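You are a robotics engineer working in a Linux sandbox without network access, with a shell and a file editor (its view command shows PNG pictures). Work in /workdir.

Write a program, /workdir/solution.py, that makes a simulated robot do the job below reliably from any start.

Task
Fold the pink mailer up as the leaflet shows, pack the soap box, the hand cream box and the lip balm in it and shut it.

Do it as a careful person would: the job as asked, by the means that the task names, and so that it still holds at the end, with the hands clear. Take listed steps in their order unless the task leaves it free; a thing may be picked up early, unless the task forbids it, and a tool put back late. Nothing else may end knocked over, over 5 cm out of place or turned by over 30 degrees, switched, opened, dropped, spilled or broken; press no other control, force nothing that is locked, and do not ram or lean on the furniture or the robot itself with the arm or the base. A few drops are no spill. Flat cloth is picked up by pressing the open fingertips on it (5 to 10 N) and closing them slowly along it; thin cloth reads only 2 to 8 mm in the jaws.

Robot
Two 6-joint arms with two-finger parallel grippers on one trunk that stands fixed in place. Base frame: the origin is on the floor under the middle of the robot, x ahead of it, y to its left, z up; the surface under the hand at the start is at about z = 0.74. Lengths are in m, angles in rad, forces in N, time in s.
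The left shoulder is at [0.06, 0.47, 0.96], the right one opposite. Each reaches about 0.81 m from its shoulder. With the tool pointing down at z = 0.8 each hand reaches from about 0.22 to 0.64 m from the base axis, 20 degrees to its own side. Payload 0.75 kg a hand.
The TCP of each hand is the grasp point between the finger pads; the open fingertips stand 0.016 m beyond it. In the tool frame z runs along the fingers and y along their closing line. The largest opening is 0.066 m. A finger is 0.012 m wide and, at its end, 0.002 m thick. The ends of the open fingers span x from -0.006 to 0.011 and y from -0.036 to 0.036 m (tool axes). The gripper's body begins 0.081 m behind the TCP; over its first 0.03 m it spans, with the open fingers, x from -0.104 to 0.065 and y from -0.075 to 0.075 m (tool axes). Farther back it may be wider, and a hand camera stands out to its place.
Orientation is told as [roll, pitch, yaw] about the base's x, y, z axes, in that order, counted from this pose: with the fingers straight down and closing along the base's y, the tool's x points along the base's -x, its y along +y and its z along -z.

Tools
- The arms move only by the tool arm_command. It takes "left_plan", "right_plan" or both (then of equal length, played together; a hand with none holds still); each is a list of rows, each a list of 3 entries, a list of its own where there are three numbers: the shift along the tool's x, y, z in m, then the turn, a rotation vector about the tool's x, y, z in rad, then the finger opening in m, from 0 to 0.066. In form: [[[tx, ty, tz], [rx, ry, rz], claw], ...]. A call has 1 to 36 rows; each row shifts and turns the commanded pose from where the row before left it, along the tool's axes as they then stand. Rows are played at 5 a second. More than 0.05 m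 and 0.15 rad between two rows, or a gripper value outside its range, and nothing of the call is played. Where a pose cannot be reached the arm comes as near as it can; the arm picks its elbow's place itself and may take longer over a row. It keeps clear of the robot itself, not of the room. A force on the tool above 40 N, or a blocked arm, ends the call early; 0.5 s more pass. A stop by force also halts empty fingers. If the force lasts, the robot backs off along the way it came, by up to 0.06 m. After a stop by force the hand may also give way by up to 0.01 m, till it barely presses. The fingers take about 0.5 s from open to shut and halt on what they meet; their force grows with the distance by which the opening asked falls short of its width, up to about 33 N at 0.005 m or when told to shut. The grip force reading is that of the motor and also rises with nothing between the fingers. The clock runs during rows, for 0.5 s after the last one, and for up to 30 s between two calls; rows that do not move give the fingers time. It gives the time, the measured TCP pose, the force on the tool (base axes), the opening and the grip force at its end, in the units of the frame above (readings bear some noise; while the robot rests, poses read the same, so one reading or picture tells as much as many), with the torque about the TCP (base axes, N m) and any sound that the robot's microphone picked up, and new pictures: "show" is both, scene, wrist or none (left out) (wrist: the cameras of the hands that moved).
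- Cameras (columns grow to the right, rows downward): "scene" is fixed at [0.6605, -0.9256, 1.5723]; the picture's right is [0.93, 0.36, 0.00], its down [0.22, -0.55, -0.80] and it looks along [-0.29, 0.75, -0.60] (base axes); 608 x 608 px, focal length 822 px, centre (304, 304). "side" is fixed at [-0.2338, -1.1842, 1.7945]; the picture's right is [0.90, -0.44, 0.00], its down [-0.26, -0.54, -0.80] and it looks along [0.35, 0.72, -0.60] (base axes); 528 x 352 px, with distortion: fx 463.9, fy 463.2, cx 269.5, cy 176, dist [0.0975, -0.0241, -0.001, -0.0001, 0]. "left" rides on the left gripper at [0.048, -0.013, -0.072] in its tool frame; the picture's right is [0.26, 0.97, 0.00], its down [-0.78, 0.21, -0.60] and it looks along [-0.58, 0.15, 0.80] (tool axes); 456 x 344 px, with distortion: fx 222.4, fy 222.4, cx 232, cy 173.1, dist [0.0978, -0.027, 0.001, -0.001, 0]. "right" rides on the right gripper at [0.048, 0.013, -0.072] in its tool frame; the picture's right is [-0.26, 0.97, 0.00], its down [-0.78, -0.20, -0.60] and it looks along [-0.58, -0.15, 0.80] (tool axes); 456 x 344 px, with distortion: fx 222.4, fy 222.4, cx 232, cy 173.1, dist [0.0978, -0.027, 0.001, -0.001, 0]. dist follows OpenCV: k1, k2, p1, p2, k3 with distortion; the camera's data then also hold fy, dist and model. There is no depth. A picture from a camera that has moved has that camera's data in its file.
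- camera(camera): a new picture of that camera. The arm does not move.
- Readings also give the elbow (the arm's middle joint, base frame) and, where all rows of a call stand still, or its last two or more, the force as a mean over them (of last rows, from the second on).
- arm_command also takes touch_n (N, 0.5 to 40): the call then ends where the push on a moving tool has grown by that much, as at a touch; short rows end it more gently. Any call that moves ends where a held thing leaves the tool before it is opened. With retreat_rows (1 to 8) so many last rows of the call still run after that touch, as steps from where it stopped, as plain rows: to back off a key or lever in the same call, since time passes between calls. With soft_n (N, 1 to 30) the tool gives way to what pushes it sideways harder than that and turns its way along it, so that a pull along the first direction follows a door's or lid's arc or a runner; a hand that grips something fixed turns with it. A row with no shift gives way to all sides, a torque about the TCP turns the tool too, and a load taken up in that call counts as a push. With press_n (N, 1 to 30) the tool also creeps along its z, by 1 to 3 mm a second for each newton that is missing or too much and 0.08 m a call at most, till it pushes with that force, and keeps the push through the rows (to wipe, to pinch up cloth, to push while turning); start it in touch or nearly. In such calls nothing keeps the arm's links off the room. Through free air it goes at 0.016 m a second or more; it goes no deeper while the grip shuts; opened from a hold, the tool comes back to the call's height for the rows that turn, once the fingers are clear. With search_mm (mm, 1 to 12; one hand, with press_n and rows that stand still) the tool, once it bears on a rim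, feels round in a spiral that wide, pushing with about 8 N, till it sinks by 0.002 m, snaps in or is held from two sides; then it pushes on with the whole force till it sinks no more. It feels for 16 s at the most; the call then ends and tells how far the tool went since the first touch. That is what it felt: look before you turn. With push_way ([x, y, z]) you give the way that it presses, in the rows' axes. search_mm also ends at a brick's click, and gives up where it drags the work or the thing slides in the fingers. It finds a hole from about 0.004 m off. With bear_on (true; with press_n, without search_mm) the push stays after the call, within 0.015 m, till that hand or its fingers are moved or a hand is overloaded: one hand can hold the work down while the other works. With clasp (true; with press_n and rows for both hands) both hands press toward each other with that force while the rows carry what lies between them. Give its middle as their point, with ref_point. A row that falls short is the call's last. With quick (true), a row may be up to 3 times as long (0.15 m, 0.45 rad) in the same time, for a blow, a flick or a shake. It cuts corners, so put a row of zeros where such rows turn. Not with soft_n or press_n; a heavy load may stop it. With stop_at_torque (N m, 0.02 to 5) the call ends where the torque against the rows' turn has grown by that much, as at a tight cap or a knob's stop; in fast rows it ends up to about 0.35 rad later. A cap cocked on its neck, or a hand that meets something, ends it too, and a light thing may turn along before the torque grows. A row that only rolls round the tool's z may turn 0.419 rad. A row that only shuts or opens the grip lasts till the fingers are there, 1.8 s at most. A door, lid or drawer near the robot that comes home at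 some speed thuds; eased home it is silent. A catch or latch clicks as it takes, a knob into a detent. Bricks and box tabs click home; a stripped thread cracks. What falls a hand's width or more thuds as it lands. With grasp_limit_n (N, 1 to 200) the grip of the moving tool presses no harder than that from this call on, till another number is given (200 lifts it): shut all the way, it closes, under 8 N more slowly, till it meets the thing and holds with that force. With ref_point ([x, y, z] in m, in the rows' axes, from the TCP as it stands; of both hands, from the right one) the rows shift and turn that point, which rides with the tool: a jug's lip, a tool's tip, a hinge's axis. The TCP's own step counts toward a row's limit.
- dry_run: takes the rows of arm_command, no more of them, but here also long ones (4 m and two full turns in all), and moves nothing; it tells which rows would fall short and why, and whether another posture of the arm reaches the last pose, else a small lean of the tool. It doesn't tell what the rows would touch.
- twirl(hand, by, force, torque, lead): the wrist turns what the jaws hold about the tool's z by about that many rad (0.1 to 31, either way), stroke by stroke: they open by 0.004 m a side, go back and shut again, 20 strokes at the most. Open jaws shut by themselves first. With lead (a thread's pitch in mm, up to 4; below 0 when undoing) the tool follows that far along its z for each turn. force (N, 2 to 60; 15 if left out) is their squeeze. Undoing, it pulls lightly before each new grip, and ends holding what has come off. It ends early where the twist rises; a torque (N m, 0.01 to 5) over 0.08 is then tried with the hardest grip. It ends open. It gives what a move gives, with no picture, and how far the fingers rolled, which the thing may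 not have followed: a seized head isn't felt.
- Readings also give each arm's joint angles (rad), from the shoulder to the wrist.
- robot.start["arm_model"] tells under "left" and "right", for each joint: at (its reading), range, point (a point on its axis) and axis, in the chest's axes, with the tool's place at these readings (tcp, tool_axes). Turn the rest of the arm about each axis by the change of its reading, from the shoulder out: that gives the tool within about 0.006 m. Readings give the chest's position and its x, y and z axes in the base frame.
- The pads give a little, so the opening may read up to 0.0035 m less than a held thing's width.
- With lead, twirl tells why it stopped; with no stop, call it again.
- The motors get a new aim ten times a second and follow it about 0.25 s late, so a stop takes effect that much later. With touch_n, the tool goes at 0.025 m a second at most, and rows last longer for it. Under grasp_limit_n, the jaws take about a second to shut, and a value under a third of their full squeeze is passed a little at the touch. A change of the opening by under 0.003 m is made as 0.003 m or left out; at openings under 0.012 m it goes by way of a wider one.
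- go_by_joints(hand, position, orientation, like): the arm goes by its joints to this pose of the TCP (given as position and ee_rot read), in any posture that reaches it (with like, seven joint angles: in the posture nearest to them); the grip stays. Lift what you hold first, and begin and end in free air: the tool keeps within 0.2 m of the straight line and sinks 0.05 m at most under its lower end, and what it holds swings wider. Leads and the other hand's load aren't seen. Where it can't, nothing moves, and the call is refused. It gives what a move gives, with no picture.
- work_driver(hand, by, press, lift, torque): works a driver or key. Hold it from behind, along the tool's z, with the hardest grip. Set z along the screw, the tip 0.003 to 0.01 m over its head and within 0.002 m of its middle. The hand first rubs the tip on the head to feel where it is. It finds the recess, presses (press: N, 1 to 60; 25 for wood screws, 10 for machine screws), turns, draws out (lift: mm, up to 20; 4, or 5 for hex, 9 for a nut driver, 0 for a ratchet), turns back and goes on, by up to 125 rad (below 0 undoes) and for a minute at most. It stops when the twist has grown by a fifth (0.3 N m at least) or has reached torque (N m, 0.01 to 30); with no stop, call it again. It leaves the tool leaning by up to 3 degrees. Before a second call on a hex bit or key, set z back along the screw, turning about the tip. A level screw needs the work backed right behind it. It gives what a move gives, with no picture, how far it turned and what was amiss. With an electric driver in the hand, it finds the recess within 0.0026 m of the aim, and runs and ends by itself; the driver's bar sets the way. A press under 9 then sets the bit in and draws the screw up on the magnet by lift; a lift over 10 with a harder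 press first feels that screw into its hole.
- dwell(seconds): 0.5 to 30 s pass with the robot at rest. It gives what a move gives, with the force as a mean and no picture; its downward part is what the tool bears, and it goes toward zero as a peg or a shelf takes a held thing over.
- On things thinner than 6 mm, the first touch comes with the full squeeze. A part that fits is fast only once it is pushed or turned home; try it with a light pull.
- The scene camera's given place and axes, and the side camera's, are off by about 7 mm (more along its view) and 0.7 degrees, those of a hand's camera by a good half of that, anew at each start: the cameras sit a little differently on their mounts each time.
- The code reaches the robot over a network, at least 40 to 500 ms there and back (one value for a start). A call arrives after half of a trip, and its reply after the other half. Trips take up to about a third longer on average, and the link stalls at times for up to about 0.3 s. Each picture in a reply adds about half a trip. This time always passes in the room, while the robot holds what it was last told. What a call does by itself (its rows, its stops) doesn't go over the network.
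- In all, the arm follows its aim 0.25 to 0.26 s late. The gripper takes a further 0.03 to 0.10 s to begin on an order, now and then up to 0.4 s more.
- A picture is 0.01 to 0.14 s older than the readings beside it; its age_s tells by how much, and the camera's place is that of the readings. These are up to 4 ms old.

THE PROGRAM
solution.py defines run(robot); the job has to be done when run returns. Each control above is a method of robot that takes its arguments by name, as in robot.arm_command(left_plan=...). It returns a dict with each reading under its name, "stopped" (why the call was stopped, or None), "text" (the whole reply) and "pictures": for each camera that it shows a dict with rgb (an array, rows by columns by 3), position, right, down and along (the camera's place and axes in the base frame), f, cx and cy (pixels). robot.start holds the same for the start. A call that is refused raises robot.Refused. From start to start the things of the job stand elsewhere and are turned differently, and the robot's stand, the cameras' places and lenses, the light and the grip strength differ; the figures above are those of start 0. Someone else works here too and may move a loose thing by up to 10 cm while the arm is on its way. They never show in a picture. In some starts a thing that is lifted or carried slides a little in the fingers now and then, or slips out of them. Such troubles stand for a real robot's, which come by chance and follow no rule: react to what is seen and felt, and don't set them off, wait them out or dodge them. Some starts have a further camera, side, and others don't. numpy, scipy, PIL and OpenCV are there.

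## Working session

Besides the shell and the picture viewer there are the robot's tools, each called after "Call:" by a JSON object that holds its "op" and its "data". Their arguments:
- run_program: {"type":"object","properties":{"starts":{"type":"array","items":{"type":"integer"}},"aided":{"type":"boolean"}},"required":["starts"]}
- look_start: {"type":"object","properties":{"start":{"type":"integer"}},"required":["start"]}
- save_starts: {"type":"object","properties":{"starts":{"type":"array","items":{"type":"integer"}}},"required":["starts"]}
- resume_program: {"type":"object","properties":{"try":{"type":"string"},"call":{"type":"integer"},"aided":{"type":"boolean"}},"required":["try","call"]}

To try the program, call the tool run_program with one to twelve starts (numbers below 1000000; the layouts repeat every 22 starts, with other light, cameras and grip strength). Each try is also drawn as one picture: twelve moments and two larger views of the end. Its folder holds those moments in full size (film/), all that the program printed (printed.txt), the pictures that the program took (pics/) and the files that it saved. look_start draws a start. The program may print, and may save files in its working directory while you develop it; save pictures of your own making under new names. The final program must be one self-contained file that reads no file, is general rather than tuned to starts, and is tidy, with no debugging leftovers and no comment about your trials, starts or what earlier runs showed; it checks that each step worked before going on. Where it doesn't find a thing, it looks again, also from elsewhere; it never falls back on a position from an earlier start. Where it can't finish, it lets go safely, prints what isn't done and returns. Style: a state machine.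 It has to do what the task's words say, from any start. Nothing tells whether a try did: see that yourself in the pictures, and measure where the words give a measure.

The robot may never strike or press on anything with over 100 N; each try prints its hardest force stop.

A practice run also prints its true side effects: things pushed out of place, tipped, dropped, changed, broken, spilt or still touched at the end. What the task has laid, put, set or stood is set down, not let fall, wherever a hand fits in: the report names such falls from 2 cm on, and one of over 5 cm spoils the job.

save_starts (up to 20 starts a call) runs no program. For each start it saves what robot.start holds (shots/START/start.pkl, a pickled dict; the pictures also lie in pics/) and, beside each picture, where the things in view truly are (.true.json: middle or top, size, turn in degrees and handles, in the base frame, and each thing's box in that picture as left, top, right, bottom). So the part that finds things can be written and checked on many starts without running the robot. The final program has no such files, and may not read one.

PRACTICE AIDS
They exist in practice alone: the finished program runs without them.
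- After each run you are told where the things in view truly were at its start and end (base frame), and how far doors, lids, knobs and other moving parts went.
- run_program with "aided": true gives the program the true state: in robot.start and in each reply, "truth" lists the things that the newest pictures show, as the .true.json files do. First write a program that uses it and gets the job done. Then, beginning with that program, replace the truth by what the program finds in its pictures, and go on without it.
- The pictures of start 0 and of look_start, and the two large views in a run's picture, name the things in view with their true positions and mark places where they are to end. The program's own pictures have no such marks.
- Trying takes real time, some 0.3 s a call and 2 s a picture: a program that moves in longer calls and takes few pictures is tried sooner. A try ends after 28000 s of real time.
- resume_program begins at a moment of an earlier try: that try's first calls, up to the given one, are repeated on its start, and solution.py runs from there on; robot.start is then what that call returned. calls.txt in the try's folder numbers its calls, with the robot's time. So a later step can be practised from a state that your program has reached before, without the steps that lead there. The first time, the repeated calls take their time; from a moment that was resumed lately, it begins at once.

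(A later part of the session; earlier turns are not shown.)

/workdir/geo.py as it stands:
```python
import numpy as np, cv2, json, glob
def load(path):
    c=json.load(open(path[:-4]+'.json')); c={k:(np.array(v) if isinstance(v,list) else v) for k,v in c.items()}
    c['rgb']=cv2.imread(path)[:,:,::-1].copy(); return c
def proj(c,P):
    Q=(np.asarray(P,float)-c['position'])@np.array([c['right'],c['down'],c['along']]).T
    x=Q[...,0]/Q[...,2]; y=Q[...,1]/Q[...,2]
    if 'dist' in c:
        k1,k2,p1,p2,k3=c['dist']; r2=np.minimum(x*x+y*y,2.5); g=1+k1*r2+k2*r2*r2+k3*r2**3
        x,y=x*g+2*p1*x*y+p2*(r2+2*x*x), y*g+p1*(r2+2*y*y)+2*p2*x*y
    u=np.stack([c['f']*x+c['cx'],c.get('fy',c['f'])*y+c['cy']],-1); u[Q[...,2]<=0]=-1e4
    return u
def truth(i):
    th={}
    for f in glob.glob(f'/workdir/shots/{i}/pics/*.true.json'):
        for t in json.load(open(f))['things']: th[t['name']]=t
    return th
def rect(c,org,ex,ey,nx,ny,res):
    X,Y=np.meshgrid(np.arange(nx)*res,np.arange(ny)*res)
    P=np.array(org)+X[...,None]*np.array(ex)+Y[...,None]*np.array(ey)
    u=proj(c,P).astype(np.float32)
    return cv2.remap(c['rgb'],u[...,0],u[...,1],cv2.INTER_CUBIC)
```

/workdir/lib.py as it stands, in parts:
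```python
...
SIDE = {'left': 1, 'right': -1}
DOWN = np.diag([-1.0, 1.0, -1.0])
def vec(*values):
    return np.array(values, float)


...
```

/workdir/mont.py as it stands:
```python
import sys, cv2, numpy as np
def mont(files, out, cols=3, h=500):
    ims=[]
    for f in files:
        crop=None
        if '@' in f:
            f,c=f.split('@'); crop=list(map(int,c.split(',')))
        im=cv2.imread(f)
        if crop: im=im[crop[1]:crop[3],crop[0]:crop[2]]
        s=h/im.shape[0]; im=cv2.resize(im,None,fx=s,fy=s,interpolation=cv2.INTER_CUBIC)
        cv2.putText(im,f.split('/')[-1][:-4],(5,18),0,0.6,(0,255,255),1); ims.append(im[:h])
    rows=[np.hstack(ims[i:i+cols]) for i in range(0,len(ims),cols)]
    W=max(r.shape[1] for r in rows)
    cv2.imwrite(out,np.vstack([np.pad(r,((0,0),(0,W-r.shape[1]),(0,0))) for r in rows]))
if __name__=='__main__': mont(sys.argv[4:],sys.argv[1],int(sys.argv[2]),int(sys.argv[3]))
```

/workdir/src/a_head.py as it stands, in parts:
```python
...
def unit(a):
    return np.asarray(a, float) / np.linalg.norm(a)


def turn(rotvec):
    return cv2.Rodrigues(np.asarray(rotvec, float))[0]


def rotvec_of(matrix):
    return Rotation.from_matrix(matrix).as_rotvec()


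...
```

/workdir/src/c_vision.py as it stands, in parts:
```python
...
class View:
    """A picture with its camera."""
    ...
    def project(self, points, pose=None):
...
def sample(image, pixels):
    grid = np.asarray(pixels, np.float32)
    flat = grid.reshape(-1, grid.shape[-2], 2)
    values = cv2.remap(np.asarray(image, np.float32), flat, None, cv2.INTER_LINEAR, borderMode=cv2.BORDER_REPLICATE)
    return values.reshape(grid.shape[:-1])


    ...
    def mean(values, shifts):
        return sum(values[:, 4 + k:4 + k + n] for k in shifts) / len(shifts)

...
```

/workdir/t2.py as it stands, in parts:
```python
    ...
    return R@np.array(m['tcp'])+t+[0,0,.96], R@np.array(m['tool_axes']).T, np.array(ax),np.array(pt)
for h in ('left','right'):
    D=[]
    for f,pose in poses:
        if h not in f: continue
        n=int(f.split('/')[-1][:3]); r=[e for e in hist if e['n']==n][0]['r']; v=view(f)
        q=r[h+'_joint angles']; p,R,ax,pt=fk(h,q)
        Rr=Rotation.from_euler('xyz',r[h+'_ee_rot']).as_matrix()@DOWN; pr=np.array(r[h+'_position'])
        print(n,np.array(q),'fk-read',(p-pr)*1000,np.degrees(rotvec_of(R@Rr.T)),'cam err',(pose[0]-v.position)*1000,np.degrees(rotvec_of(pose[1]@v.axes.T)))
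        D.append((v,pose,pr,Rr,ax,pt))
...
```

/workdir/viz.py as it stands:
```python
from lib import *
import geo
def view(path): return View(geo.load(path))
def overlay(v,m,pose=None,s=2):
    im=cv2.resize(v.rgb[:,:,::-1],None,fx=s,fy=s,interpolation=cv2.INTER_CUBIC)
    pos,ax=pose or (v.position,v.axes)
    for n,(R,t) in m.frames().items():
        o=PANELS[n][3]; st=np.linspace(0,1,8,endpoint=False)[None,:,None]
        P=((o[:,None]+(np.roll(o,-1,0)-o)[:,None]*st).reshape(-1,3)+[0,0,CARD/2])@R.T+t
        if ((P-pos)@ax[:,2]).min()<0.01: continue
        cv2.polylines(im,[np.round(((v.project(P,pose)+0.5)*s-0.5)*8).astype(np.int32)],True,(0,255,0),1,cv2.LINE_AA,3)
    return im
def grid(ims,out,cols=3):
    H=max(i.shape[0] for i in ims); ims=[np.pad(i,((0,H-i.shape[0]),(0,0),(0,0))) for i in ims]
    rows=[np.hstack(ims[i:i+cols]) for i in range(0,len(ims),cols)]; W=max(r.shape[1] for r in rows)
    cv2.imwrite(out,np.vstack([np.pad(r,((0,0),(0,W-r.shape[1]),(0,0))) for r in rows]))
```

```bash
cd /workdir && python3 - <<'EOF'
s=open('t2.py').read()
s=s.replace("n=int(f.split('/')[-1][:3]); r=[e for e in hist if e['n']==n][0]['r']; v=view(f)","v=view(f); n=which(h,v); r=[e for e in hist if e['n']==n][0]['r']")
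s=s.replace("for h in ('left','right'):\n    D=[]","""def which(h,v):
    def d(e):
        r=e['r']; R=Rotation.from_euler('xyz',r[h+'_ee_rot']).as_matrix()@DOWN
        return np.linalg.norm(r[h+'_position']+R@[.048,-.013*SIDE[h],-.072]-v.position)
    return min(hist,key=d)['n']
for h in ('left','right'):\n    D=[]""")
s=s.replace("        print(n,np.array(q),'fk-read'","        0 and print(n,np.array(q),'fk-read'")
open('t2.py','w').write(s)
EOF
python3 t2.py
```

```text
left dq [ 0.09  0.88 -1.48  0.19  0.48 -1.56] mount [ 2.06  3.51 -6.2 ] [ 0.09 -0.42 -0.01] shift [-0.76 -1.08 -6.71]
[[ 1.89  1.47  0.51 -0.32  0.11 -0.27]
 [-0.48 -0.07 -1.47  0.29  0.02  0.39]
 [-0.98 -2.49 -1.63  0.45 -0.37  0.22]
 [ 0.63  4.23  0.71 -1.37 -0.38  0.11]
 [-0.6  -0.34  3.08 -0.1   0.31 -1.01]
 [-0.22 -2.4   0.96  0.29  0.31  0.25]
 [ 0.65 -0.63 -0.39  0.13  0.43 -0.12]
 [-0.81  0.35 -1.01  0.43 -0.43  0.36]]
right dq [-0.25  1.72 -1.75 -1.42  1.9   2.89] mount [ 2.5  -1.02 -1.78] [0.03 0.27 0.05] shift [ 0.22  0.79 -0.79]
[[ 0.62 -0.73 -0.03  0.18  0.28  0.11]
 [ 4.06 -2.25  1.59  1.01 -0.08 -0.31]
 [-1.91  1.51 -1.9   0.01  0.   -0.31]
 [-1.26 -1.92 -0.77  0.55 -0.36 -0.24]
 [-3.31  3.27  0.18 -2.02 -0.17  1.15]
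 [ 0.26  0.37  1.51  0.12  0.25 -0.22]
 [ 1.31 -0.02 -0.89  0.23  0.05 -0.  ]
 [ 0.2  -0.33  0.4  -0.03 -0.06 -0.32]]
-----
2 cam in tool [ 48.28 -13.57 -71.94] dq [ 0.22  0.27 -0.47 -0.18 -0.29 -1.19] tau [ 0.    3.82  2.14 -0.14 -0.18 -0.  ] moved [-0.21  0.25 -0.12  0.27  0.18 -0.23]
3 cam in tool [ 49.19 -14.07 -71.9 ] dq [-0.03 -4.42  8.76 -0.7  -4.7  -3.73] tau [ 0.    4.58  2.23 -0.12 -0.11 -0.  ] moved [ 0.1   0.54 -1.01  0.01  0.38  0.21]
4 cam in tool [ 48.36 -14.08 -71.87] dq [-0.31 -0.27  0.36  0.23 -0.41 -2.55] tau [ 0.    4.25  2.24 -0.19 -0.14 -0.  ] moved [ 0.18 -0.33  0.65  0.08 -0.29  0.09]
5 cam in tool [ 49.01 -13.8  -71.84] dq [ 0.52  1.3  -2.12 -0.68  1.24 -0.44] tau [ 0.    3.56  1.84 -0.13 -0.2  -0.  ] moved [-0.27 -0.18  0.64 -0.07 -0.36 -0.38]
6 cam in tool [ 48.9  -13.99 -72.12] dq [-0.06 -0.56  1.77 -0.14 -1.99 -0.9 ] tau [ 0.    4.55  2.33 -0.03 -0.04  0.  ] moved [-0.05  0.35 -0.77 -0.17  0.21  0.05]
7 cam in tool [ 48.61 -14.01 -71.87] dq [-0.88  0.55  0.33  2.31 -0.26 -5.16] tau [ 0.    2.85  1.9  -0.22 -0.04  0.05] moved [-0.14 -0.73  1.41  0.84 -0.91 -0.88]
8 cam in tool [ 48.49 -14.13 -72.15] dq [-0.32  0.53  0.59  3.13  0.03 -5.45] tau [ 0.    3.22  1.94 -0.25 -0.25  0.06] moved [ 0.14  0.15 -0.1   0.52 -0.01 -0.33]
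9 cam in tool [ 48.45 -13.79 -72.21] dq [-0.47  0.53 -1.1   0.98 -0.06 -2.81] tau [ 0.    3.46  2.26 -0.01  0.08  0.  ] moved [ 0.31 -0.03 -0.4  -1.47  0.48  0.5 ]
36 cam in tool [ 48.77  12.85 -72.97] dq [-0.05  1.37 -1.55 -1.47  2.07  3.34] tau [ 0.    3.8   2.13 -0.14 -0.18 -0.  ] moved [ 0.08  0.76 -0.55  0.27  0.13  0.05]
37 cam in tool [ 49.2   12.91 -72.42] dq [ 0.4   0.95 -0.21 -1.86  2.01  3.24] tau [ 0.    4.57  2.23 -0.11 -0.11 -0.  ] moved [ 0.11  0.53 -1.   -0.    0.37  0.22]
38 cam in tool [ 48.73  12.64 -72.43] dq [-0.41  1.5  -2.01 -1.33  2.67  2.7 ] tau [ 0.    4.23  2.24 -0.18 -0.14 -0.  ] moved [ 0.18 -0.32  0.65  0.08 -0.3   0.09]
39 cam in tool [ 48.45  12.47 -72.94] dq [-0.04  1.98 -2.63 -1.57  3.31  3.34] tau [ 0.    3.54  1.83 -0.12 -0.2  -0.  ] moved [-0.27 -0.18  0.63 -0.07 -0.35 -0.38]
40 cam in tool [ 48.46  12.45 -71.86] dq [-1.09  0.39  0.78  0.48 -0.12  2.75] tau [ 0.    4.56  2.34 -0.03 -0.04 -0.  ] moved [-0.04  0.37 -0.8  -0.18  0.23  0.04]
41 cam in tool [ 49.25  12.25 -72.52] dq [-0.21  1.58 -1.21 -1.3   1.79  2.35] tau [ 0.    2.85  1.9  -0.22 -0.04  0.05] moved [-0.15 -0.74  1.43  0.84 -0.92 -0.88]
42 cam in tool [ 48.74  12.48 -72.6 ] dq [-0.04  1.23 -1.1  -1.64  1.81  3.11] tau [ 0.    3.24  1.95 -0.25 -0.25  0.06] moved [ 0.14  0.15 -0.11  0.52 -0.01 -0.33]
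43 cam in tool [ 48.93  12.6  -72.21] dq [-0.3   1.54 -1.56 -1.41  2.15  2.56] tau [ 0.    3.45  2.25 -0.    0.08 -0.  ] moved [ 0.31 -0.03 -0.39 -1.48  0.48  0.5 ]
```

```bash
cd /workdir && ls runs/012_start9/pics/*.png | tail -12 && python3 mont.py v/a.png 3 600 $(ls runs/012_start9/pics/*left.png | tail -4) runs/012_start9/pics/002_left.png runs/012_start9/pics/046_right.png
```

```text
runs/012_start9/pics/051_right.png
runs/012_start9/pics/053_right.png
runs/012_start9/pics/054_right.png
runs/012_start9/pics/055_right.png
runs/012_start9/pics/093_left.png
runs/012_start9/pics/094_scene.png
runs/012_start9/pics/096_left.png
runs/012_start9/pics/097_scene.png
runs/012_start9/pics/099_left.png
runs/012_start9/pics/100_scene.png
runs/012_start9/pics/102_left.png
runs/012_start9/pics/103_scene.png
```

View /workdir/v/a.png

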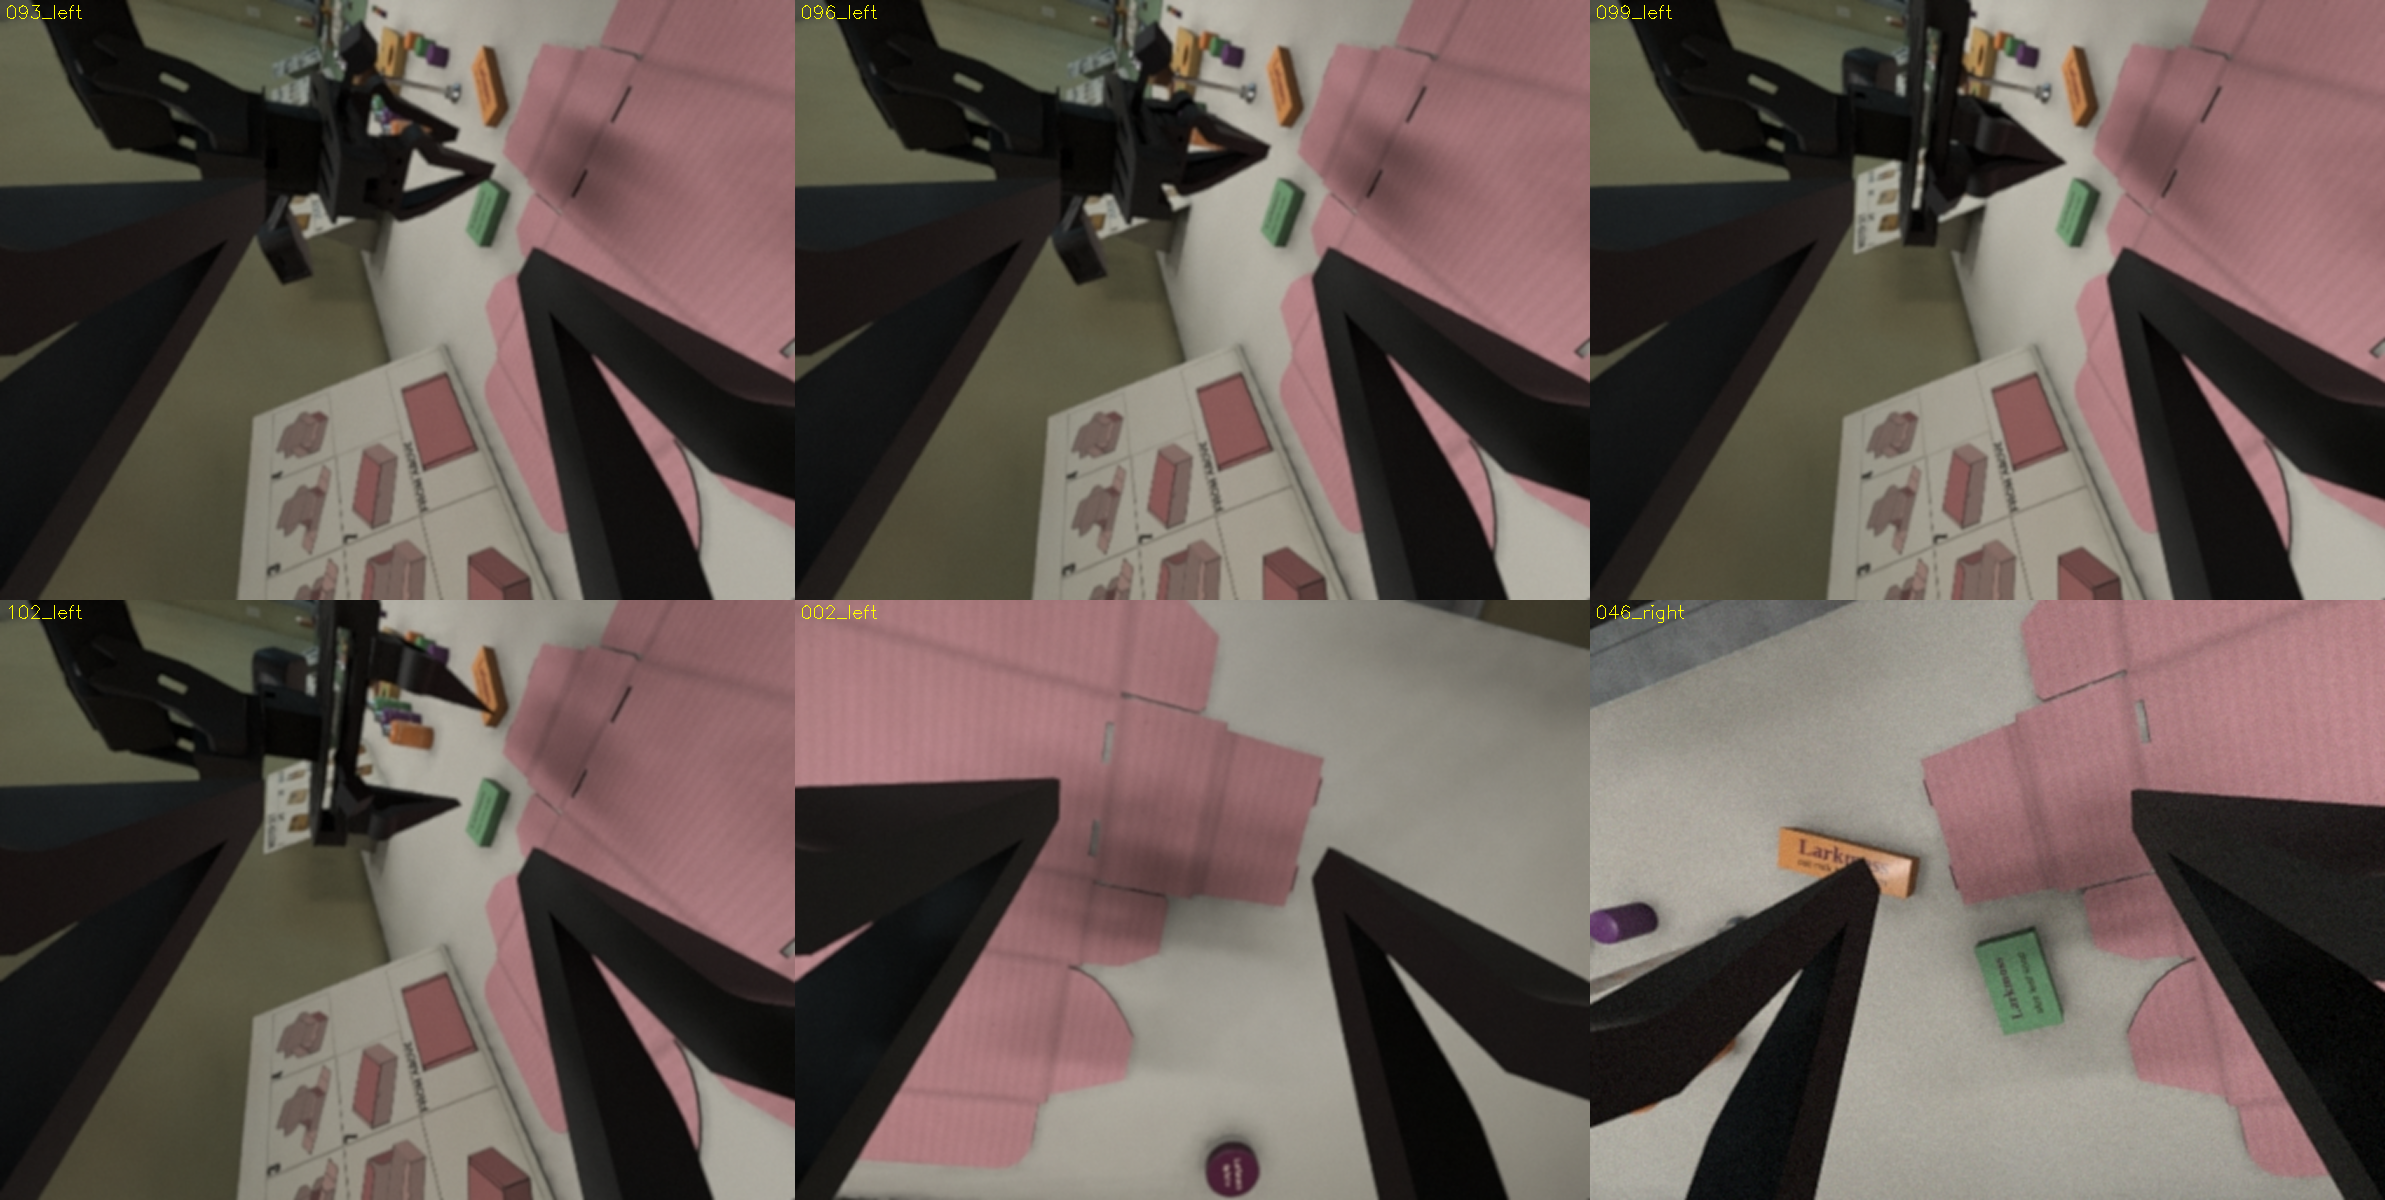

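```bash
cd /workdir && cat > t3.py <<'EOF'
from viz import *
import pickle
hist=pickle.load(open('runs/012_start9/hist.pkl','rb'))
ims=[]
for f,e,plane,off in (('093',-4,'xz',0.04),('096',-3,'xz',0.01),('099',-2,'yz',0.0),('102',-1,'yz',0.0)):
    c=geo.load(f'runs/012_start9/pics/{f}_left.png'); r=hist[e]['r']
    p=np.array(r['right_position']); R=Rotation.from_euler('xyz',r['right_ee_rot']).as_matrix()@DOWN
    ex=R[:,0] if plane=='xz' else R[:,1]; o=p+R[:,1]*off
    im=geo.rect(c,o-ex*0.13-R[:,2]*0.2,ex,R[:,2],520,480,0.0005)[:,:,::-1]
    im=(255*(im/255)**0.55).astype(np.uint8).copy()
    for i in range(0,520,40): cv2.line(im,(i+20,0),(i+20,480),(0,255,0) if i==240 else (90,160,90),1)
    for i in range(0,480,40): cv2.line(im,(0,i),(520,i),(0,255,0) if i==400 else (90,160,90),1)
    ims.append(im)
grid(ims,'v/a.png',4)
EOF
python3 t3.py
```

```text
(no output)
```

View /workdir/v/a.png

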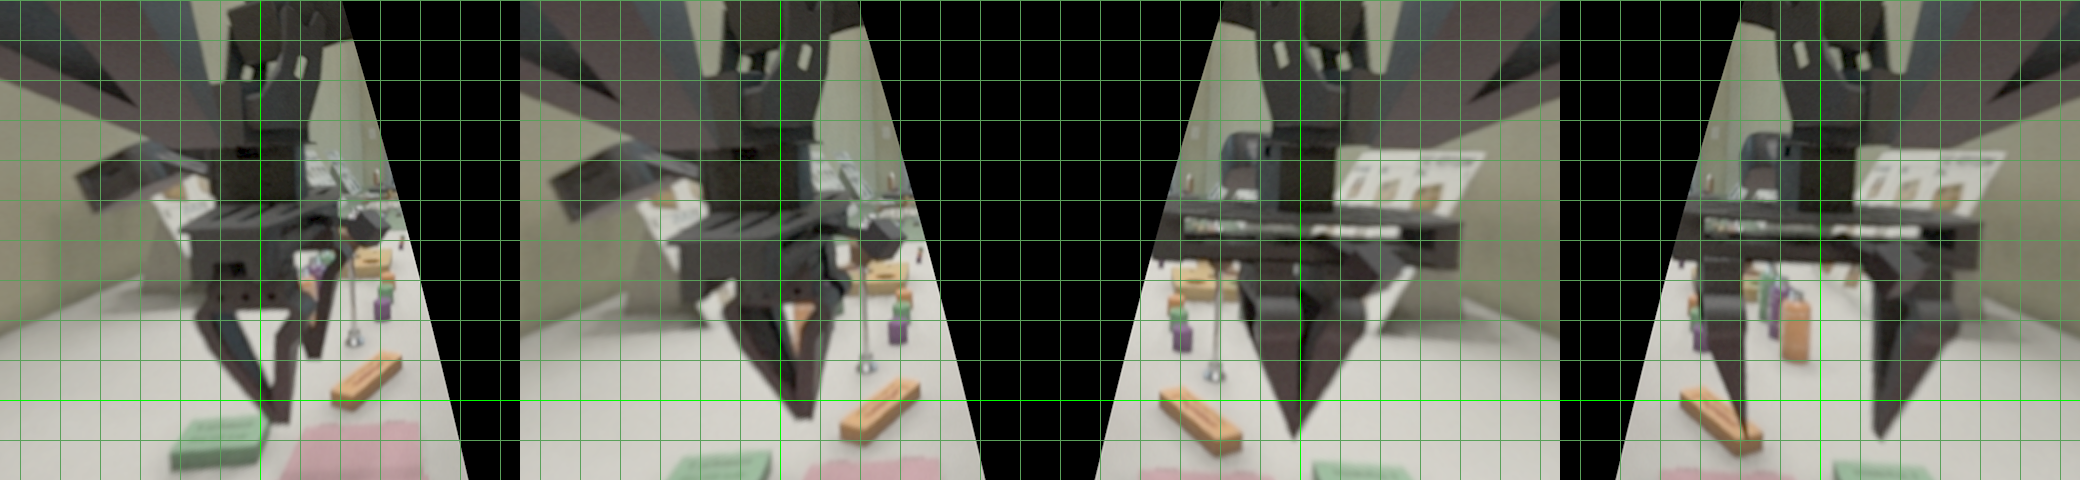

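```bash
cd /workdir && cat > t4.py <<'EOF'
from viz import *
import pickle
from scipy.optimize import least_squares
np.set_printoptions(precision=2,suppress=True,linewidth=200)
D=[]
for i in range(22):
    st=pickle.load(open(f'shots/{i}/start.pkl','rb'))
    for h in SIDE:
        v=View(st['pictures'][h]); R=Rotation.from_euler('xyz',st[h+'_ee_rot']).as_matrix()@DOWN; p=np.array(st[h+'_position'])
        v.position,v.axes=R.T@(v.position-p),R.T@v.axes
        D.append((v,h,st[h+'_finger_gap']))
        if i<5: print(h,v.position*1000,np.degrees(rotvec_of(v.axes)),v.focal,v.centre,st[h+'_finger_gap'])
def lines(g,gap):
    x1,x0,zt,t0,sx1,sy1,sx0,y0=g; P=[];W=[]
    for s in (1,-1):
        f=vec(1,s,1); y=gap*500+y0
        for a,b,n in ((vec(x1+sx1*3,y+t0+sy1*3,zt-3),vec(x1+sx1*36,y+t0+sy1*36,zt-36),10),(vec(x1-4,y,zt),vec(x0+2,y,zt),5),(vec(x0-sx0*3,y,zt-3),vec(x0-sx0*36,y,zt-36),10)):
            P+=list((a+(b-a)*np.linspace(0,1,n)[:,None])*f/1000); W+=[unit((b-a)*f)*s]*n
    return np.array(P),np.array(W)
def pose(v,m): return v.position+m[:3],turn(m[3:])@v.axes
def match(v,P,W,ps,reach):
    px=v.project(P,ps); al=v.project(P+W*.001,ps)-px; n=al[:,::-1]*[1,-1]/np.linalg.norm(al,axis=1,keepdims=True)*SGN
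    st=np.arange(-reach-3,reach+3.1,1); b=sample(v.bright,px[:,None]+st[None,:,None]*n[:,None])/v.white
    step=np.where(b[:,:-6]<0.33,b[:,5:-1]-b[:,1:-5],0); k=step.argmax(1); r=np.arange(len(P))
    w=b[r[:,None],k[:,None]+np.arange(7)]; sh=np.clip((w-w[:,:1])/np.maximum(w[:,-1:]-w[:,:1],.1),0,1)
    return step[r,k]>0.25,n,px+(st[k+3]+3.5-sh.sum(1))[:,None]*n
SGN=-1
g=np.array([8.5,-3.5,16,2,.2,.4,.6,0]); M=np.zeros((len(D),6)); sig=vec(.003,.003,.003,.006,.006,.006)
for it,reach in enumerate((22,16,12,8,5,4,3,3)):
    ms=[match(v,*lines(g,gap),pose(v,m),reach) for (v,h,gap),m in zip(D,M)]
    def r1(g,i,m):
        v,h,gap=D[i]; ok,n,f=ms[i]; return ((v.project(lines(g,gap)[0],pose(v,m))-f)*n).sum(1)[ok]
    A=np.zeros((8,8));B=np.zeros(8);keep=[]
    for i in range(len(D)):
        r=r1(g,i,M[i]); Jg=np.stack([(r1(g+np.eye(8)[k]*.01,i,M[i])-r)/.01 for k in range(8)],1); Jm=np.stack([(r1(g,i,M[i]+np.eye(6)[k]*sig*.01)-r)/.01 for k in range(6)],1)
        w=1/(1+(r/(reach/2))**2); N=np.linalg.inv(Jm.T@(Jm*w[:,None])+np.eye(6)); C=Jg.T@(Jm*w[:,None]); bm=Jm.T@(w*r)+M[i]/sig
        A+=Jg.T@(Jg*w[:,None])-C@N@C.T; B+=Jg.T@(w*r)-C@N@bm; keep.append((N,C,bm,r))
    dg=-np.linalg.solve(A+np.eye(8)*.5,B); g=g+dg
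    for i,(N,C,bm,r) in enumerate(keep): M[i]-=N@(bm+C.T@dg)*sig
    allr=np.concatenate([k[3] for k in keep]); print(g,len(allr),np.median(abs(allr)))
print('mount sd',M.std(0)*[1000,1000,1000,57,57,57],'mean',M.mean(0)*[1000,1000,1000,57,57,57]); print('start 9',M[18:20]*[1000,1000,1000,57,57,57])
ims=[]
for i in (0,1,18,19,30,31):
    v,h,gap=D[i]; im=cv2.resize(v.rgb[:,:,::-1],None,fx=1.5,fy=1.5)
    for p in v.project(lines(g,gap)[0],pose(v,M[i])): cv2.circle(im,np.round(p*1.5+.25).astype(int),1,(0,255,0),-1)
    ims.append(im[:400])
grid(ims,'v/a.png',3)
EOF
python3 t4.py
```

```text
left [ 48.73 -14.07 -72.01] [-31.2  -23.93  72.49] [222.4 222.4] [232.  173.1] 0.066
right [ 48.82  12.61 -72.45] [-25.79 -33.41 100.72] [222.4 222.4] [232.  173.1] 0.066
left [ 48.61 -14.09 -72.17] [-31.13 -23.98  72.52] [222.4 222.4] [232.  173.1] 0.066
right [ 48.56  12.62 -72.38] [-25.66 -33.4  100.83] [222.4 222.4] [232.  173.1] 0.066
left [ 48.56 -13.73 -71.84] [-31.12 -23.99  72.49] [222.4 222.4] [232.  173.1] 0.066
right [ 49.02  12.77 -72.33] [-25.63 -33.33 100.86] [222.4 222.4] [232.  173.1] 0.066
left [ 48.81 -13.77 -72.2 ] [-31.2  -23.96  72.43] [222.4 222.4] [232.  173.1] 0.0659
right [ 48.89  12.39 -72.29] [-25.72 -33.18 100.75] [222.4 222.4] [232.  173.1] 0.0659
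left [ 48.79 -13.97 -71.78] [-31.3  -23.97  72.43] [222.4 222.4] [232.  173.1] 0.0659
right [ 48.63  12.59 -72.53] [-25.78 -33.3  100.82] [222.4 222.4] [232.  173.1] 0.0659
[-1.62  0.98 15.93  0.93  1.71 -3.45 -0.04  0.18] 1200 8.756662964820862
[-0.26 -0.19 17.17  1.73  2.1  -5.03  0.12 -0.56] 882 6.749284029006958
[ 3.84 -0.22 18.68  3.16  1.85 -5.05  0.17 -0.29] 912 1.085385799407963
[ 5.4   0.15 18.25  3.81  1.86 -5.22  0.18 -0.24] 918 0.3975068330764832
[ 6.34  0.26 17.4   4.32  2.02 -5.84  0.18 -0.42] 911 0.3432409763336097
[ 6.97  1.39 15.33  3.46  1.97 -5.6   0.18 -0.97] 1295 0.6007084846496564
[ 7.37  1.08 14.53  3.75  1.96 -5.58  0.18 -1.11] 913 0.34490633010863875
[ 6.84  1.49 13.69  3.83  2.02 -5.71  0.18 -1.36] 1299 0.5544507503509486
mount sd [2.63 3.1  4.27 0.54 0.09 0.26] mean [ 0.01  0.48  0.09  0.02 -0.   -0.  ]
start 9 [[-1.95  4.62  1.17  0.57 -0.01 -0.29]
 [-0.1  -2.18  2.46 -0.6   0.02  0.23]]/workdir/t4.py:22: RuntimeWarning: invalid value encountered in divide
  px=v.project(P,ps); al=v.project(P+W*.001,ps)-px; n=al[:,::-1]*[1,-1]/np.linalg.norm(al,axis=1,keepdims=True)*SGN
```

View /workdir/v/a.png

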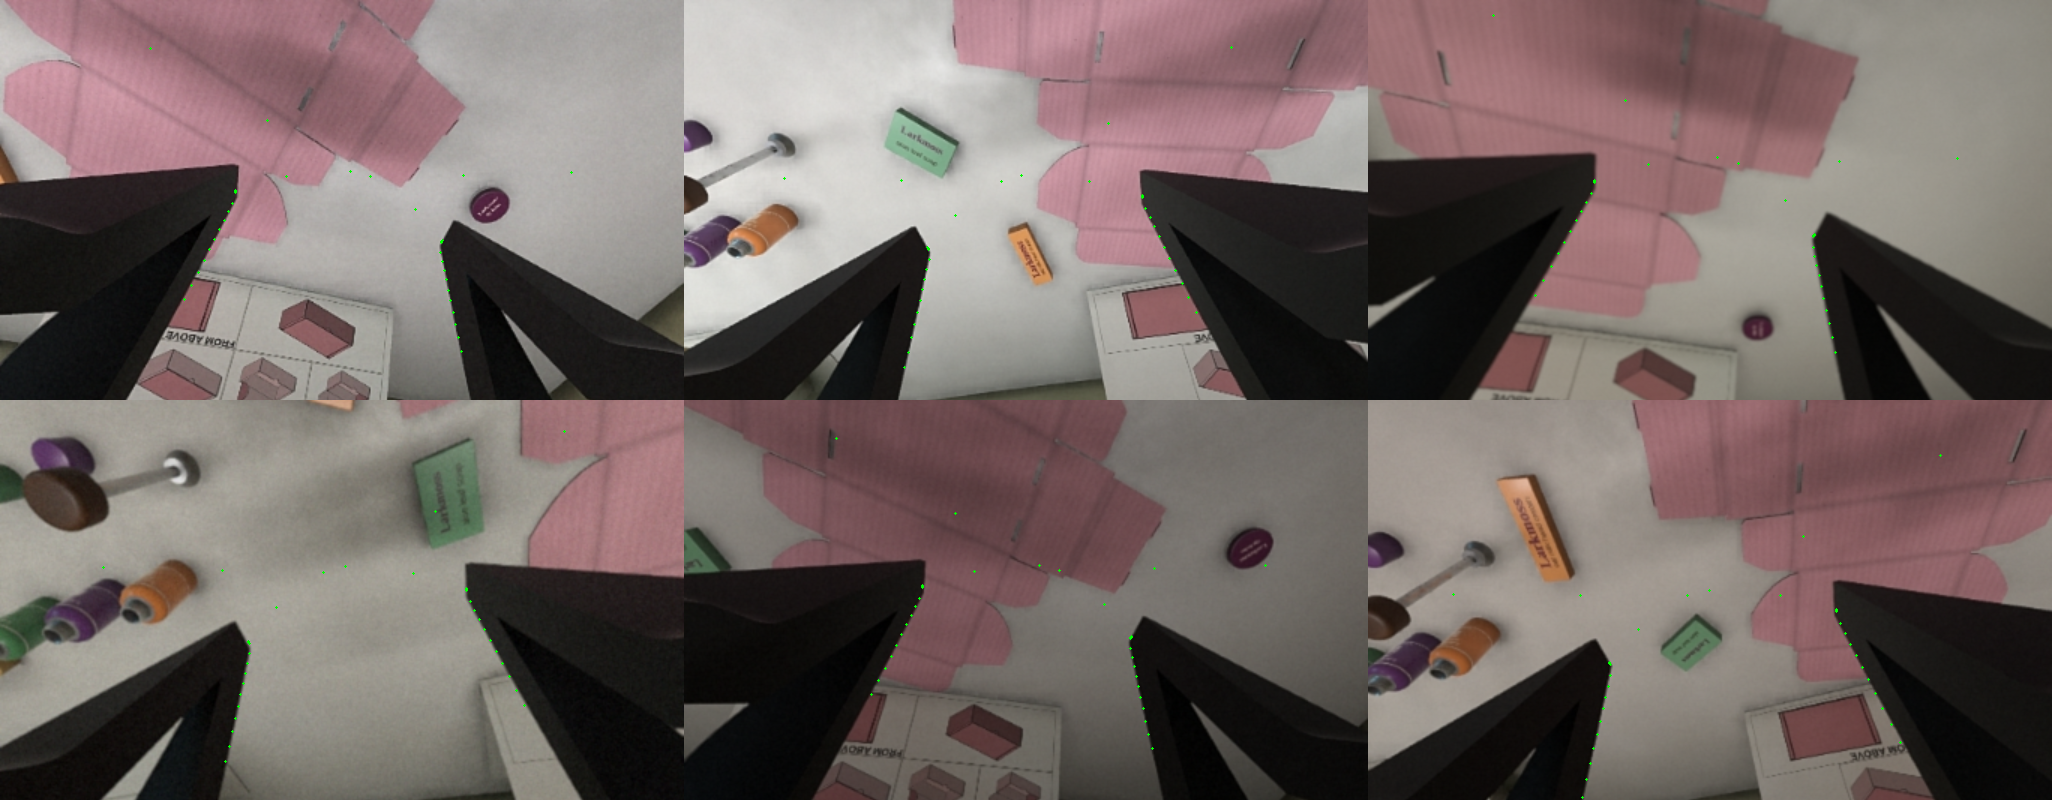

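```bash
cd /workdir && python3 - <<'EOF'
s=open('t4.py').read()
s=s.replace("(vec(x1+sx1*3,y+t0+sy1*3,zt-3),vec(x1+sx1*36,y+t0+sy1*36,zt-36),10)","(vec(x1+sx1*36,y+t0+sy1*36,zt-36),vec(x1+sx1*3,y+t0+sy1*3,zt-3),10)").replace("        if i<5: print","        if 0: print")
s=s.replace("for it,reach in enumerate((22,16,12,8,5,4,3,3))","for it,reach in enumerate((22,16,16,12,12,8,8,5,4,3,3))").replace("g=np.array([8.5,-3.5,16,2,.2,.4,.6,0])","g=np.array([8.5,-3.5,16,2,.3,.4,.3,0])").replace("np.eye(8)*.5","np.diag([1,1,1,1,300,300,300,1])")
open('t4.py','w').write(s)
EOF
python3 t4.py
```

```text
[ 8.65 -2.1  17.69 -2.81  0.27  0.12  0.15  0.96] 2118 6.166198253631589
[ 9.36 -1.77 17.75 -2.36  0.26  0.23  0.17  0.48] 2060 1.3711782693862842
[ 9.71 -1.49 17.49 -2.79  0.24  0.3   0.17  0.35] 2085 0.310141801834111
[ 9.99 -1.28 17.2  -3.13  0.24  0.32  0.17  0.23] 2083 0.19144248962402957
[10.15 -1.08 16.89 -3.12  0.24  0.32  0.17  0.12] 2071 0.1793694496154627
[10.29 -0.9  16.58 -3.1   0.24  0.32  0.17  0.01] 2071 0.18118929862975627
[10.43 -0.74 16.3  -3.14  0.24  0.32  0.17 -0.1 ] 2071 0.17972350120544214
[10.55 -0.57 16.02 -3.1   0.24  0.32  0.17 -0.2 ] 2070 0.17826366424560824
[10.66 -0.41 15.74 -3.07  0.24  0.32  0.17 -0.3 ] 2072 0.18256950378417713
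[10.77 -0.25 15.46 -3.04  0.24  0.33  0.17 -0.4 ] 2076 0.18118143081665095
[10.9  -0.1  15.2  -3.08  0.24  0.33  0.17 -0.5 ] 2081 0.1797695159912047
mount sd [2.57 3.02 3.86 0.68 0.15 0.33] mean [-0.06  0.48  0.05 -0.03 -0.    0.04]
start 9 [[-1.87  4.48  0.8   0.55 -0.15 -0.15]
 [-0.24 -1.91  2.17 -0.75  0.04  0.37]]
```

View /workdir/v/a.png

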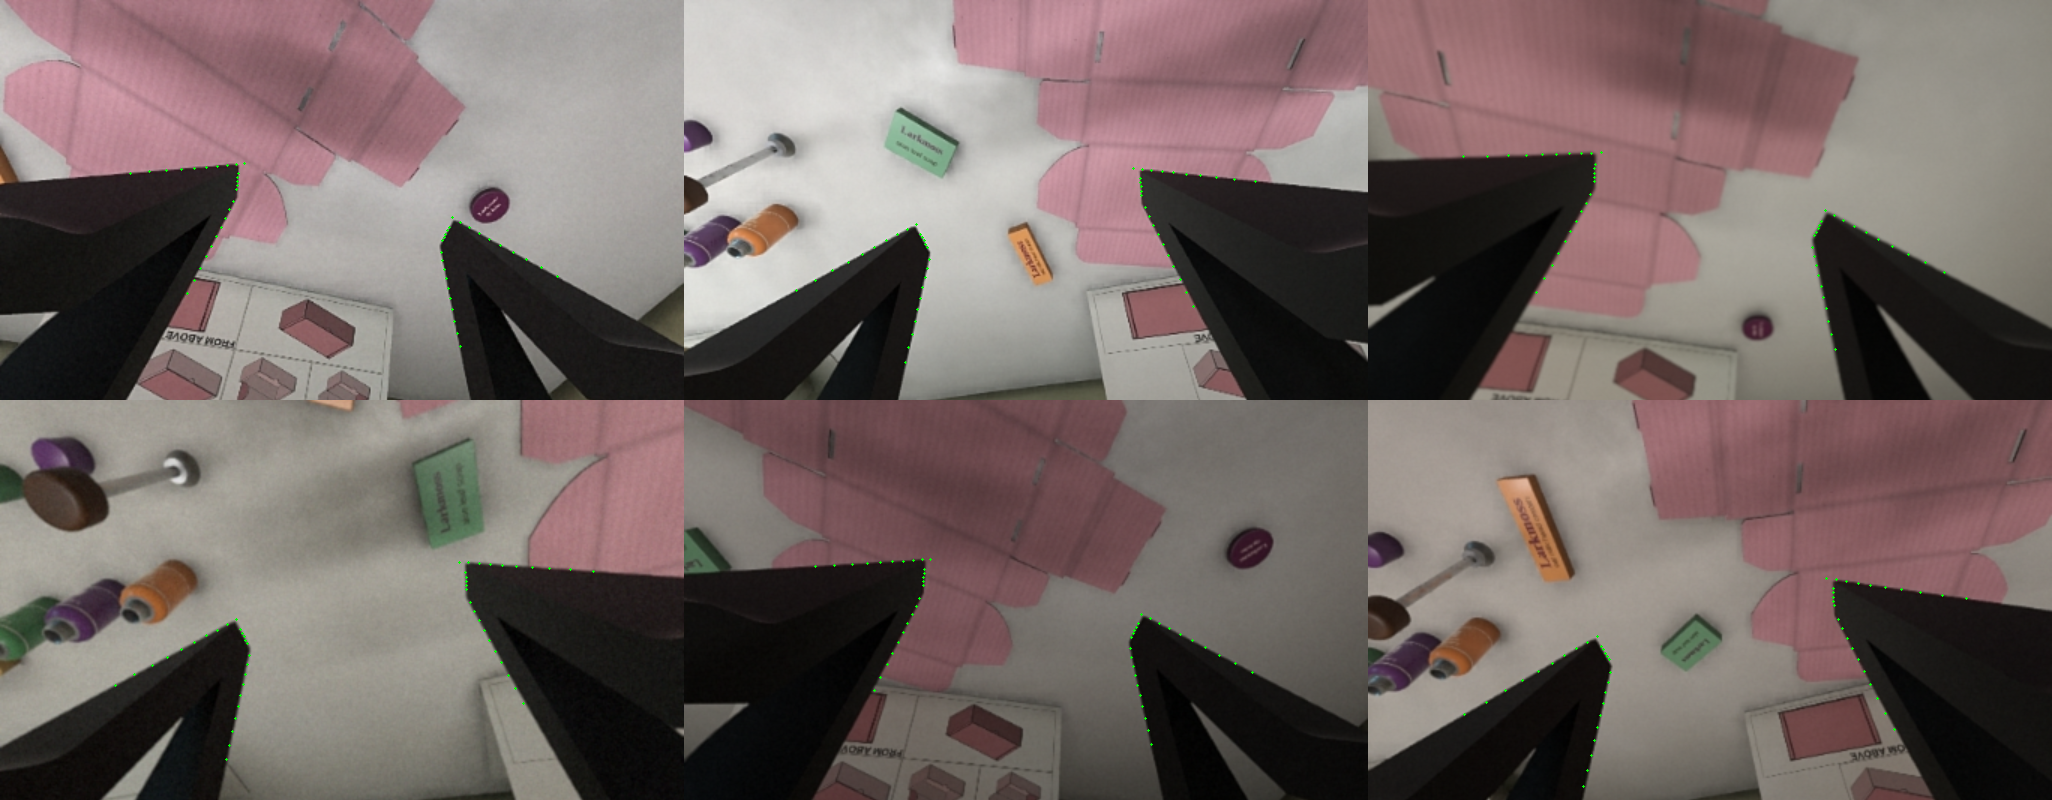

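```bash
cd /workdir && sed -i 's/np.diag(\[1,1,1,1,300,300,300,1\])/np.diag([1,1,1e6,1,300,300,300,1e6])/; s/g=np.array(\[8.5,-3.5,16,2,.3,.4,.3,0\])/g=np.array([10.5,-.6,16,-3,.24,.32,.17,0])/' t4.py && python3 t4.py | tail -4; cat > t5.py <<'EOF'
from viz import *
import pickle
np.set_printoptions(precision=2,suppress=True,linewidth=200)
hist=pickle.load(open('runs/012_start9/hist.pkl','rb'))
st=pickle.load(open('shots/9/start.pkl','rb'))
def fk(h,q):
    m=st['arm_model'][h]; R=np.eye(3); t=np.zeros(3); ax=[];pt=[]
    for k,i in enumerate((0,1,3,4,5,6)):
        a=R@unit(m['axis'][i]); p=R@np.array(m['point'][i])+t; ax.append(a); pt.append(p+[0,0,.96])
        T=turn(a*(q[k]-m['at'][i])); R,t=T@R,T@(t-p)+p
    p=R@np.array(m['tcp'])+t+[0,0,.96]
    return p, R@np.array(m['tool_axes']).T, np.r_[np.cross(ax,p-np.array(pt)).T,np.array(ax).T]
def ik(h,p,R,q):
    q=np.array(q)
    for i in range(8):
        a,B,J=fk(h,q); q=q+np.linalg.solve(J.T@J+1e-6*np.eye(6),J.T@np.r_[p-a,rotvec_of(R@B.T)])
    return q
for h in SIDE:
    E=[];prev=None
    for e in hist:
        r=e['r']; q=np.delete(r[h+'_joint angles'],2); qc=ik(h,*e['cmd'][h][:2],q)
        if prev is not None and np.abs(qc-prev[0]).max()>0.01:
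            p0,R0=prev[1][:2]; p1,R1=e['cmd'][h][:2]
            qb=ik(h,p1+(p0-p1)*.15,turn(.15*rotvec_of(R0@R1.T))@R1,qc)
            E.append(np.r_[np.degrees(qc-q),np.degrees(qc-qb),(p1-r[h+'_position'])*1000,r[h+'_wrist_force']])
        prev=qc,e['cmd'][h]
    E=np.array(E)
    if h=='left': print(E[:22])
    for j in range(6):
        s=np.sign(E[:,6+j]); k=np.abs(E[:,6+j])>.3
        print(h,j,'pos',E[k&(s>0),j].mean().round(2),E[k&(s>0),j].std().round(2),'neg',E[k&(s<0),j].mean().round(2),E[k&(s<0),j].std().round(2))
EOF
python3 t5.py
```

```text
[10.36 -0.8  16.   -3.08  0.23  0.33  0.17 -0.  ] 2080 0.18098664283751625
mount sd [2.61 2.96 3.91 0.67 0.15 0.33] mean [-0.    0.47 -0.46 -0.03 -0.    0.04]
start 9 [[-1.84  4.33  0.29  0.54 -0.15 -0.14]
 [-0.19 -1.74  1.69 -0.74  0.04  0.37]]
[[ -0.22   0.41  -0.2    0.23   0.17  -0.54  -1.59   2.68  -1.59   1.9    2.06  -1.65   0.4    0.3   -1.8   -2.9    1.9   -0.3 ]
 [  0.31  -2.47   4.72  -0.3   -2.37  -0.65   0.79   8.46 -16.64   0.37   7.18   2.9   -2.5   -0.9    0.7   -2.1    1.     0.4 ]
 [ -0.06  -1.76   1.52   0.34  -0.73   0.25   1.62  -1.49   2.64   0.95  -1.21   1.22  -2.     1.5    8.5    2.9   -4.8   -1.2 ]
 [ -0.27  -1.2    0.87  -0.14  -0.2   -0.18  -2.66  -0.21   3.39  -0.76  -2.39  -3.16   0.4    2.6    5.4    2.7   -2.6   -0.5 ]
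 [ -0.12   0.15  -0.21  -0.48  -0.28   0.31  -0.32   4.69  -9.59  -1.42   3.11   0.32   3.1    1.5   -0.8   -2.8    3.1    0.1 ]
 [ -0.48  -0.55   0.52   0.1   -0.04  -0.21  -1.82  -4.01   8.58  12.44  -2.88 -13.79   0.     3.3    1.6    1.6   -1.1   -1.1 ]
 [  0.35   0.65  -0.31   1.     0.04  -0.73   1.28   1.65  -1.25   4.51   0.34  -2.99  -0.6   -3.2   -2.4   -1.3    1.5    0.7 ]
 [  0.38   0.37  -0.43  -0.12   0.08  -0.35   3.69   0.51  -2.45  -8.11   5.16  -0.87  -1.1   -2.5   -0.4   -1.3    2.4    0.  ]
 [ -0.39   0.5    0.57   0.51  -0.27  -0.06  -2.28   1.89   2.59  11.05  -2.47  -0.01  -0.     3.97  -5.7    1.    -0.4    0.5 ]
 [  0.48  -0.59  -0.32  -0.5   -0.05  -0.02   1.23  -1.57  -0.08  -5.93   1.61  -2.93   1.06  -3.18   5.56   0.3   -0.1   -1.  ]
 [  0.24   0.73  -0.74   0.26  -0.05   0.73   0.3    1.02  -0.6    4.84  -2.1    1.49   0.64  -4.13  -1.43  -1.1    2.2   -0.2 ]
 [ -0.33  -0.94   0.93   0.47  -0.52  -0.77  -0.25  -0.56   4.07   4.03  -2.59  -4.35   0.77   3.53   3.03   2.3   -1.5   -1.2 ]
 [  0.28   0.52  -0.66  -0.47   0.45   0.45   1.28   1.96  -6.57  -4.45   7.52   4.21   0.14  -1.31  -1.28  -1.7    1.2    0.1 ]
 [ -0.4    0.66   0.41   0.21  -0.47  -0.37  -0.46   0.72   2.07   2.19  -4.04  -5.65   0.44   3.63  -7.19  -0.9   -0.5    1.3 ]
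 [ -0.3   -0.53   0.05  -0.33   0.4    0.22  -2.52  -2.57   1.71   2.44   1.98  -3.28  -0.02   2.52   2.8    1.7   -1.3   -1.  ]
 [  0.14   0.91  -0.78  -0.93  -0.07   0.72   2.79   3.22  -3.63  -6.15   1.93   9.64   3.13  -1.93  -3.34  -1.2    1.5   -0.3 ]
 [ -0.56  -0.3    0.16  -0.05   0.18  -0.24  -3.3    0.16   0.41   2.76   6.25  -9.54   0.9    2.92   0.91   1.3   -1.3   -0.6 ]
 [  0.37   0.62  -0.88  -1.01   0.4    1.22   3.53   2.98  -3.81  -9.33   0.8   10.49   1.81  -2.76  -0.47  -0.9    1.8   -0.3 ]
 [ -0.16   0.46   0.55  -0.15  -0.43   0.72  -0.66   0.35   1.15   3.32  -2.13   2.09  -0.24   4.06  -6.22   0.4   -0.6    0.6 ]
 [ -0.19  -0.68   0.44  -0.07  -0.13  -0.03  -4.46  -0.7    1.97   2.49   4.51  -3.63  -0.45   2.04   2.01   2.5   -1.4   -1.5 ]
 [  0.43  -0.19  -0.75  -1.07   0.1    1.2    0.56   0.2   -1.6   -3.26   0.79   4.08   2.04  -2.07   3.39  -0.5    0.    -0.9 ]
 [  0.09   0.48  -0.66  -0.58   0.23   0.32   1.05   1.59  -3.48  -1.53   0.8    0.72   1.69  -0.79  -1.13  -2.6    1.2   -0.3 ]]
left 0 pos 0.29 0.15 neg -0.32 0.13
left 1 pos 0.43 0.71 neg -0.63 0.47
left 2 pos 0.48 0.37 neg -0.3 1.28
left 3 pos 0.07 0.38 neg -0.64 0.28
left 4 pos 0.02 0.56 neg -0.24 0.28
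left 5 pos 0.66 0.48 neg -0.25 0.27
right 0 pos 0.32 0.14 neg -0.24 0.17
right 1 pos 0.34 0.47 neg -0.68 0.35
right 2 pos 0.43 0.26 neg -0.39 0.95
right 3 pos 0.72 0.47 neg -0.04 0.22
right 4 pos 0.19 0.59 neg -0.06 0.21
right 5 pos 0.42 0.28 neg -0.45 0.32
```

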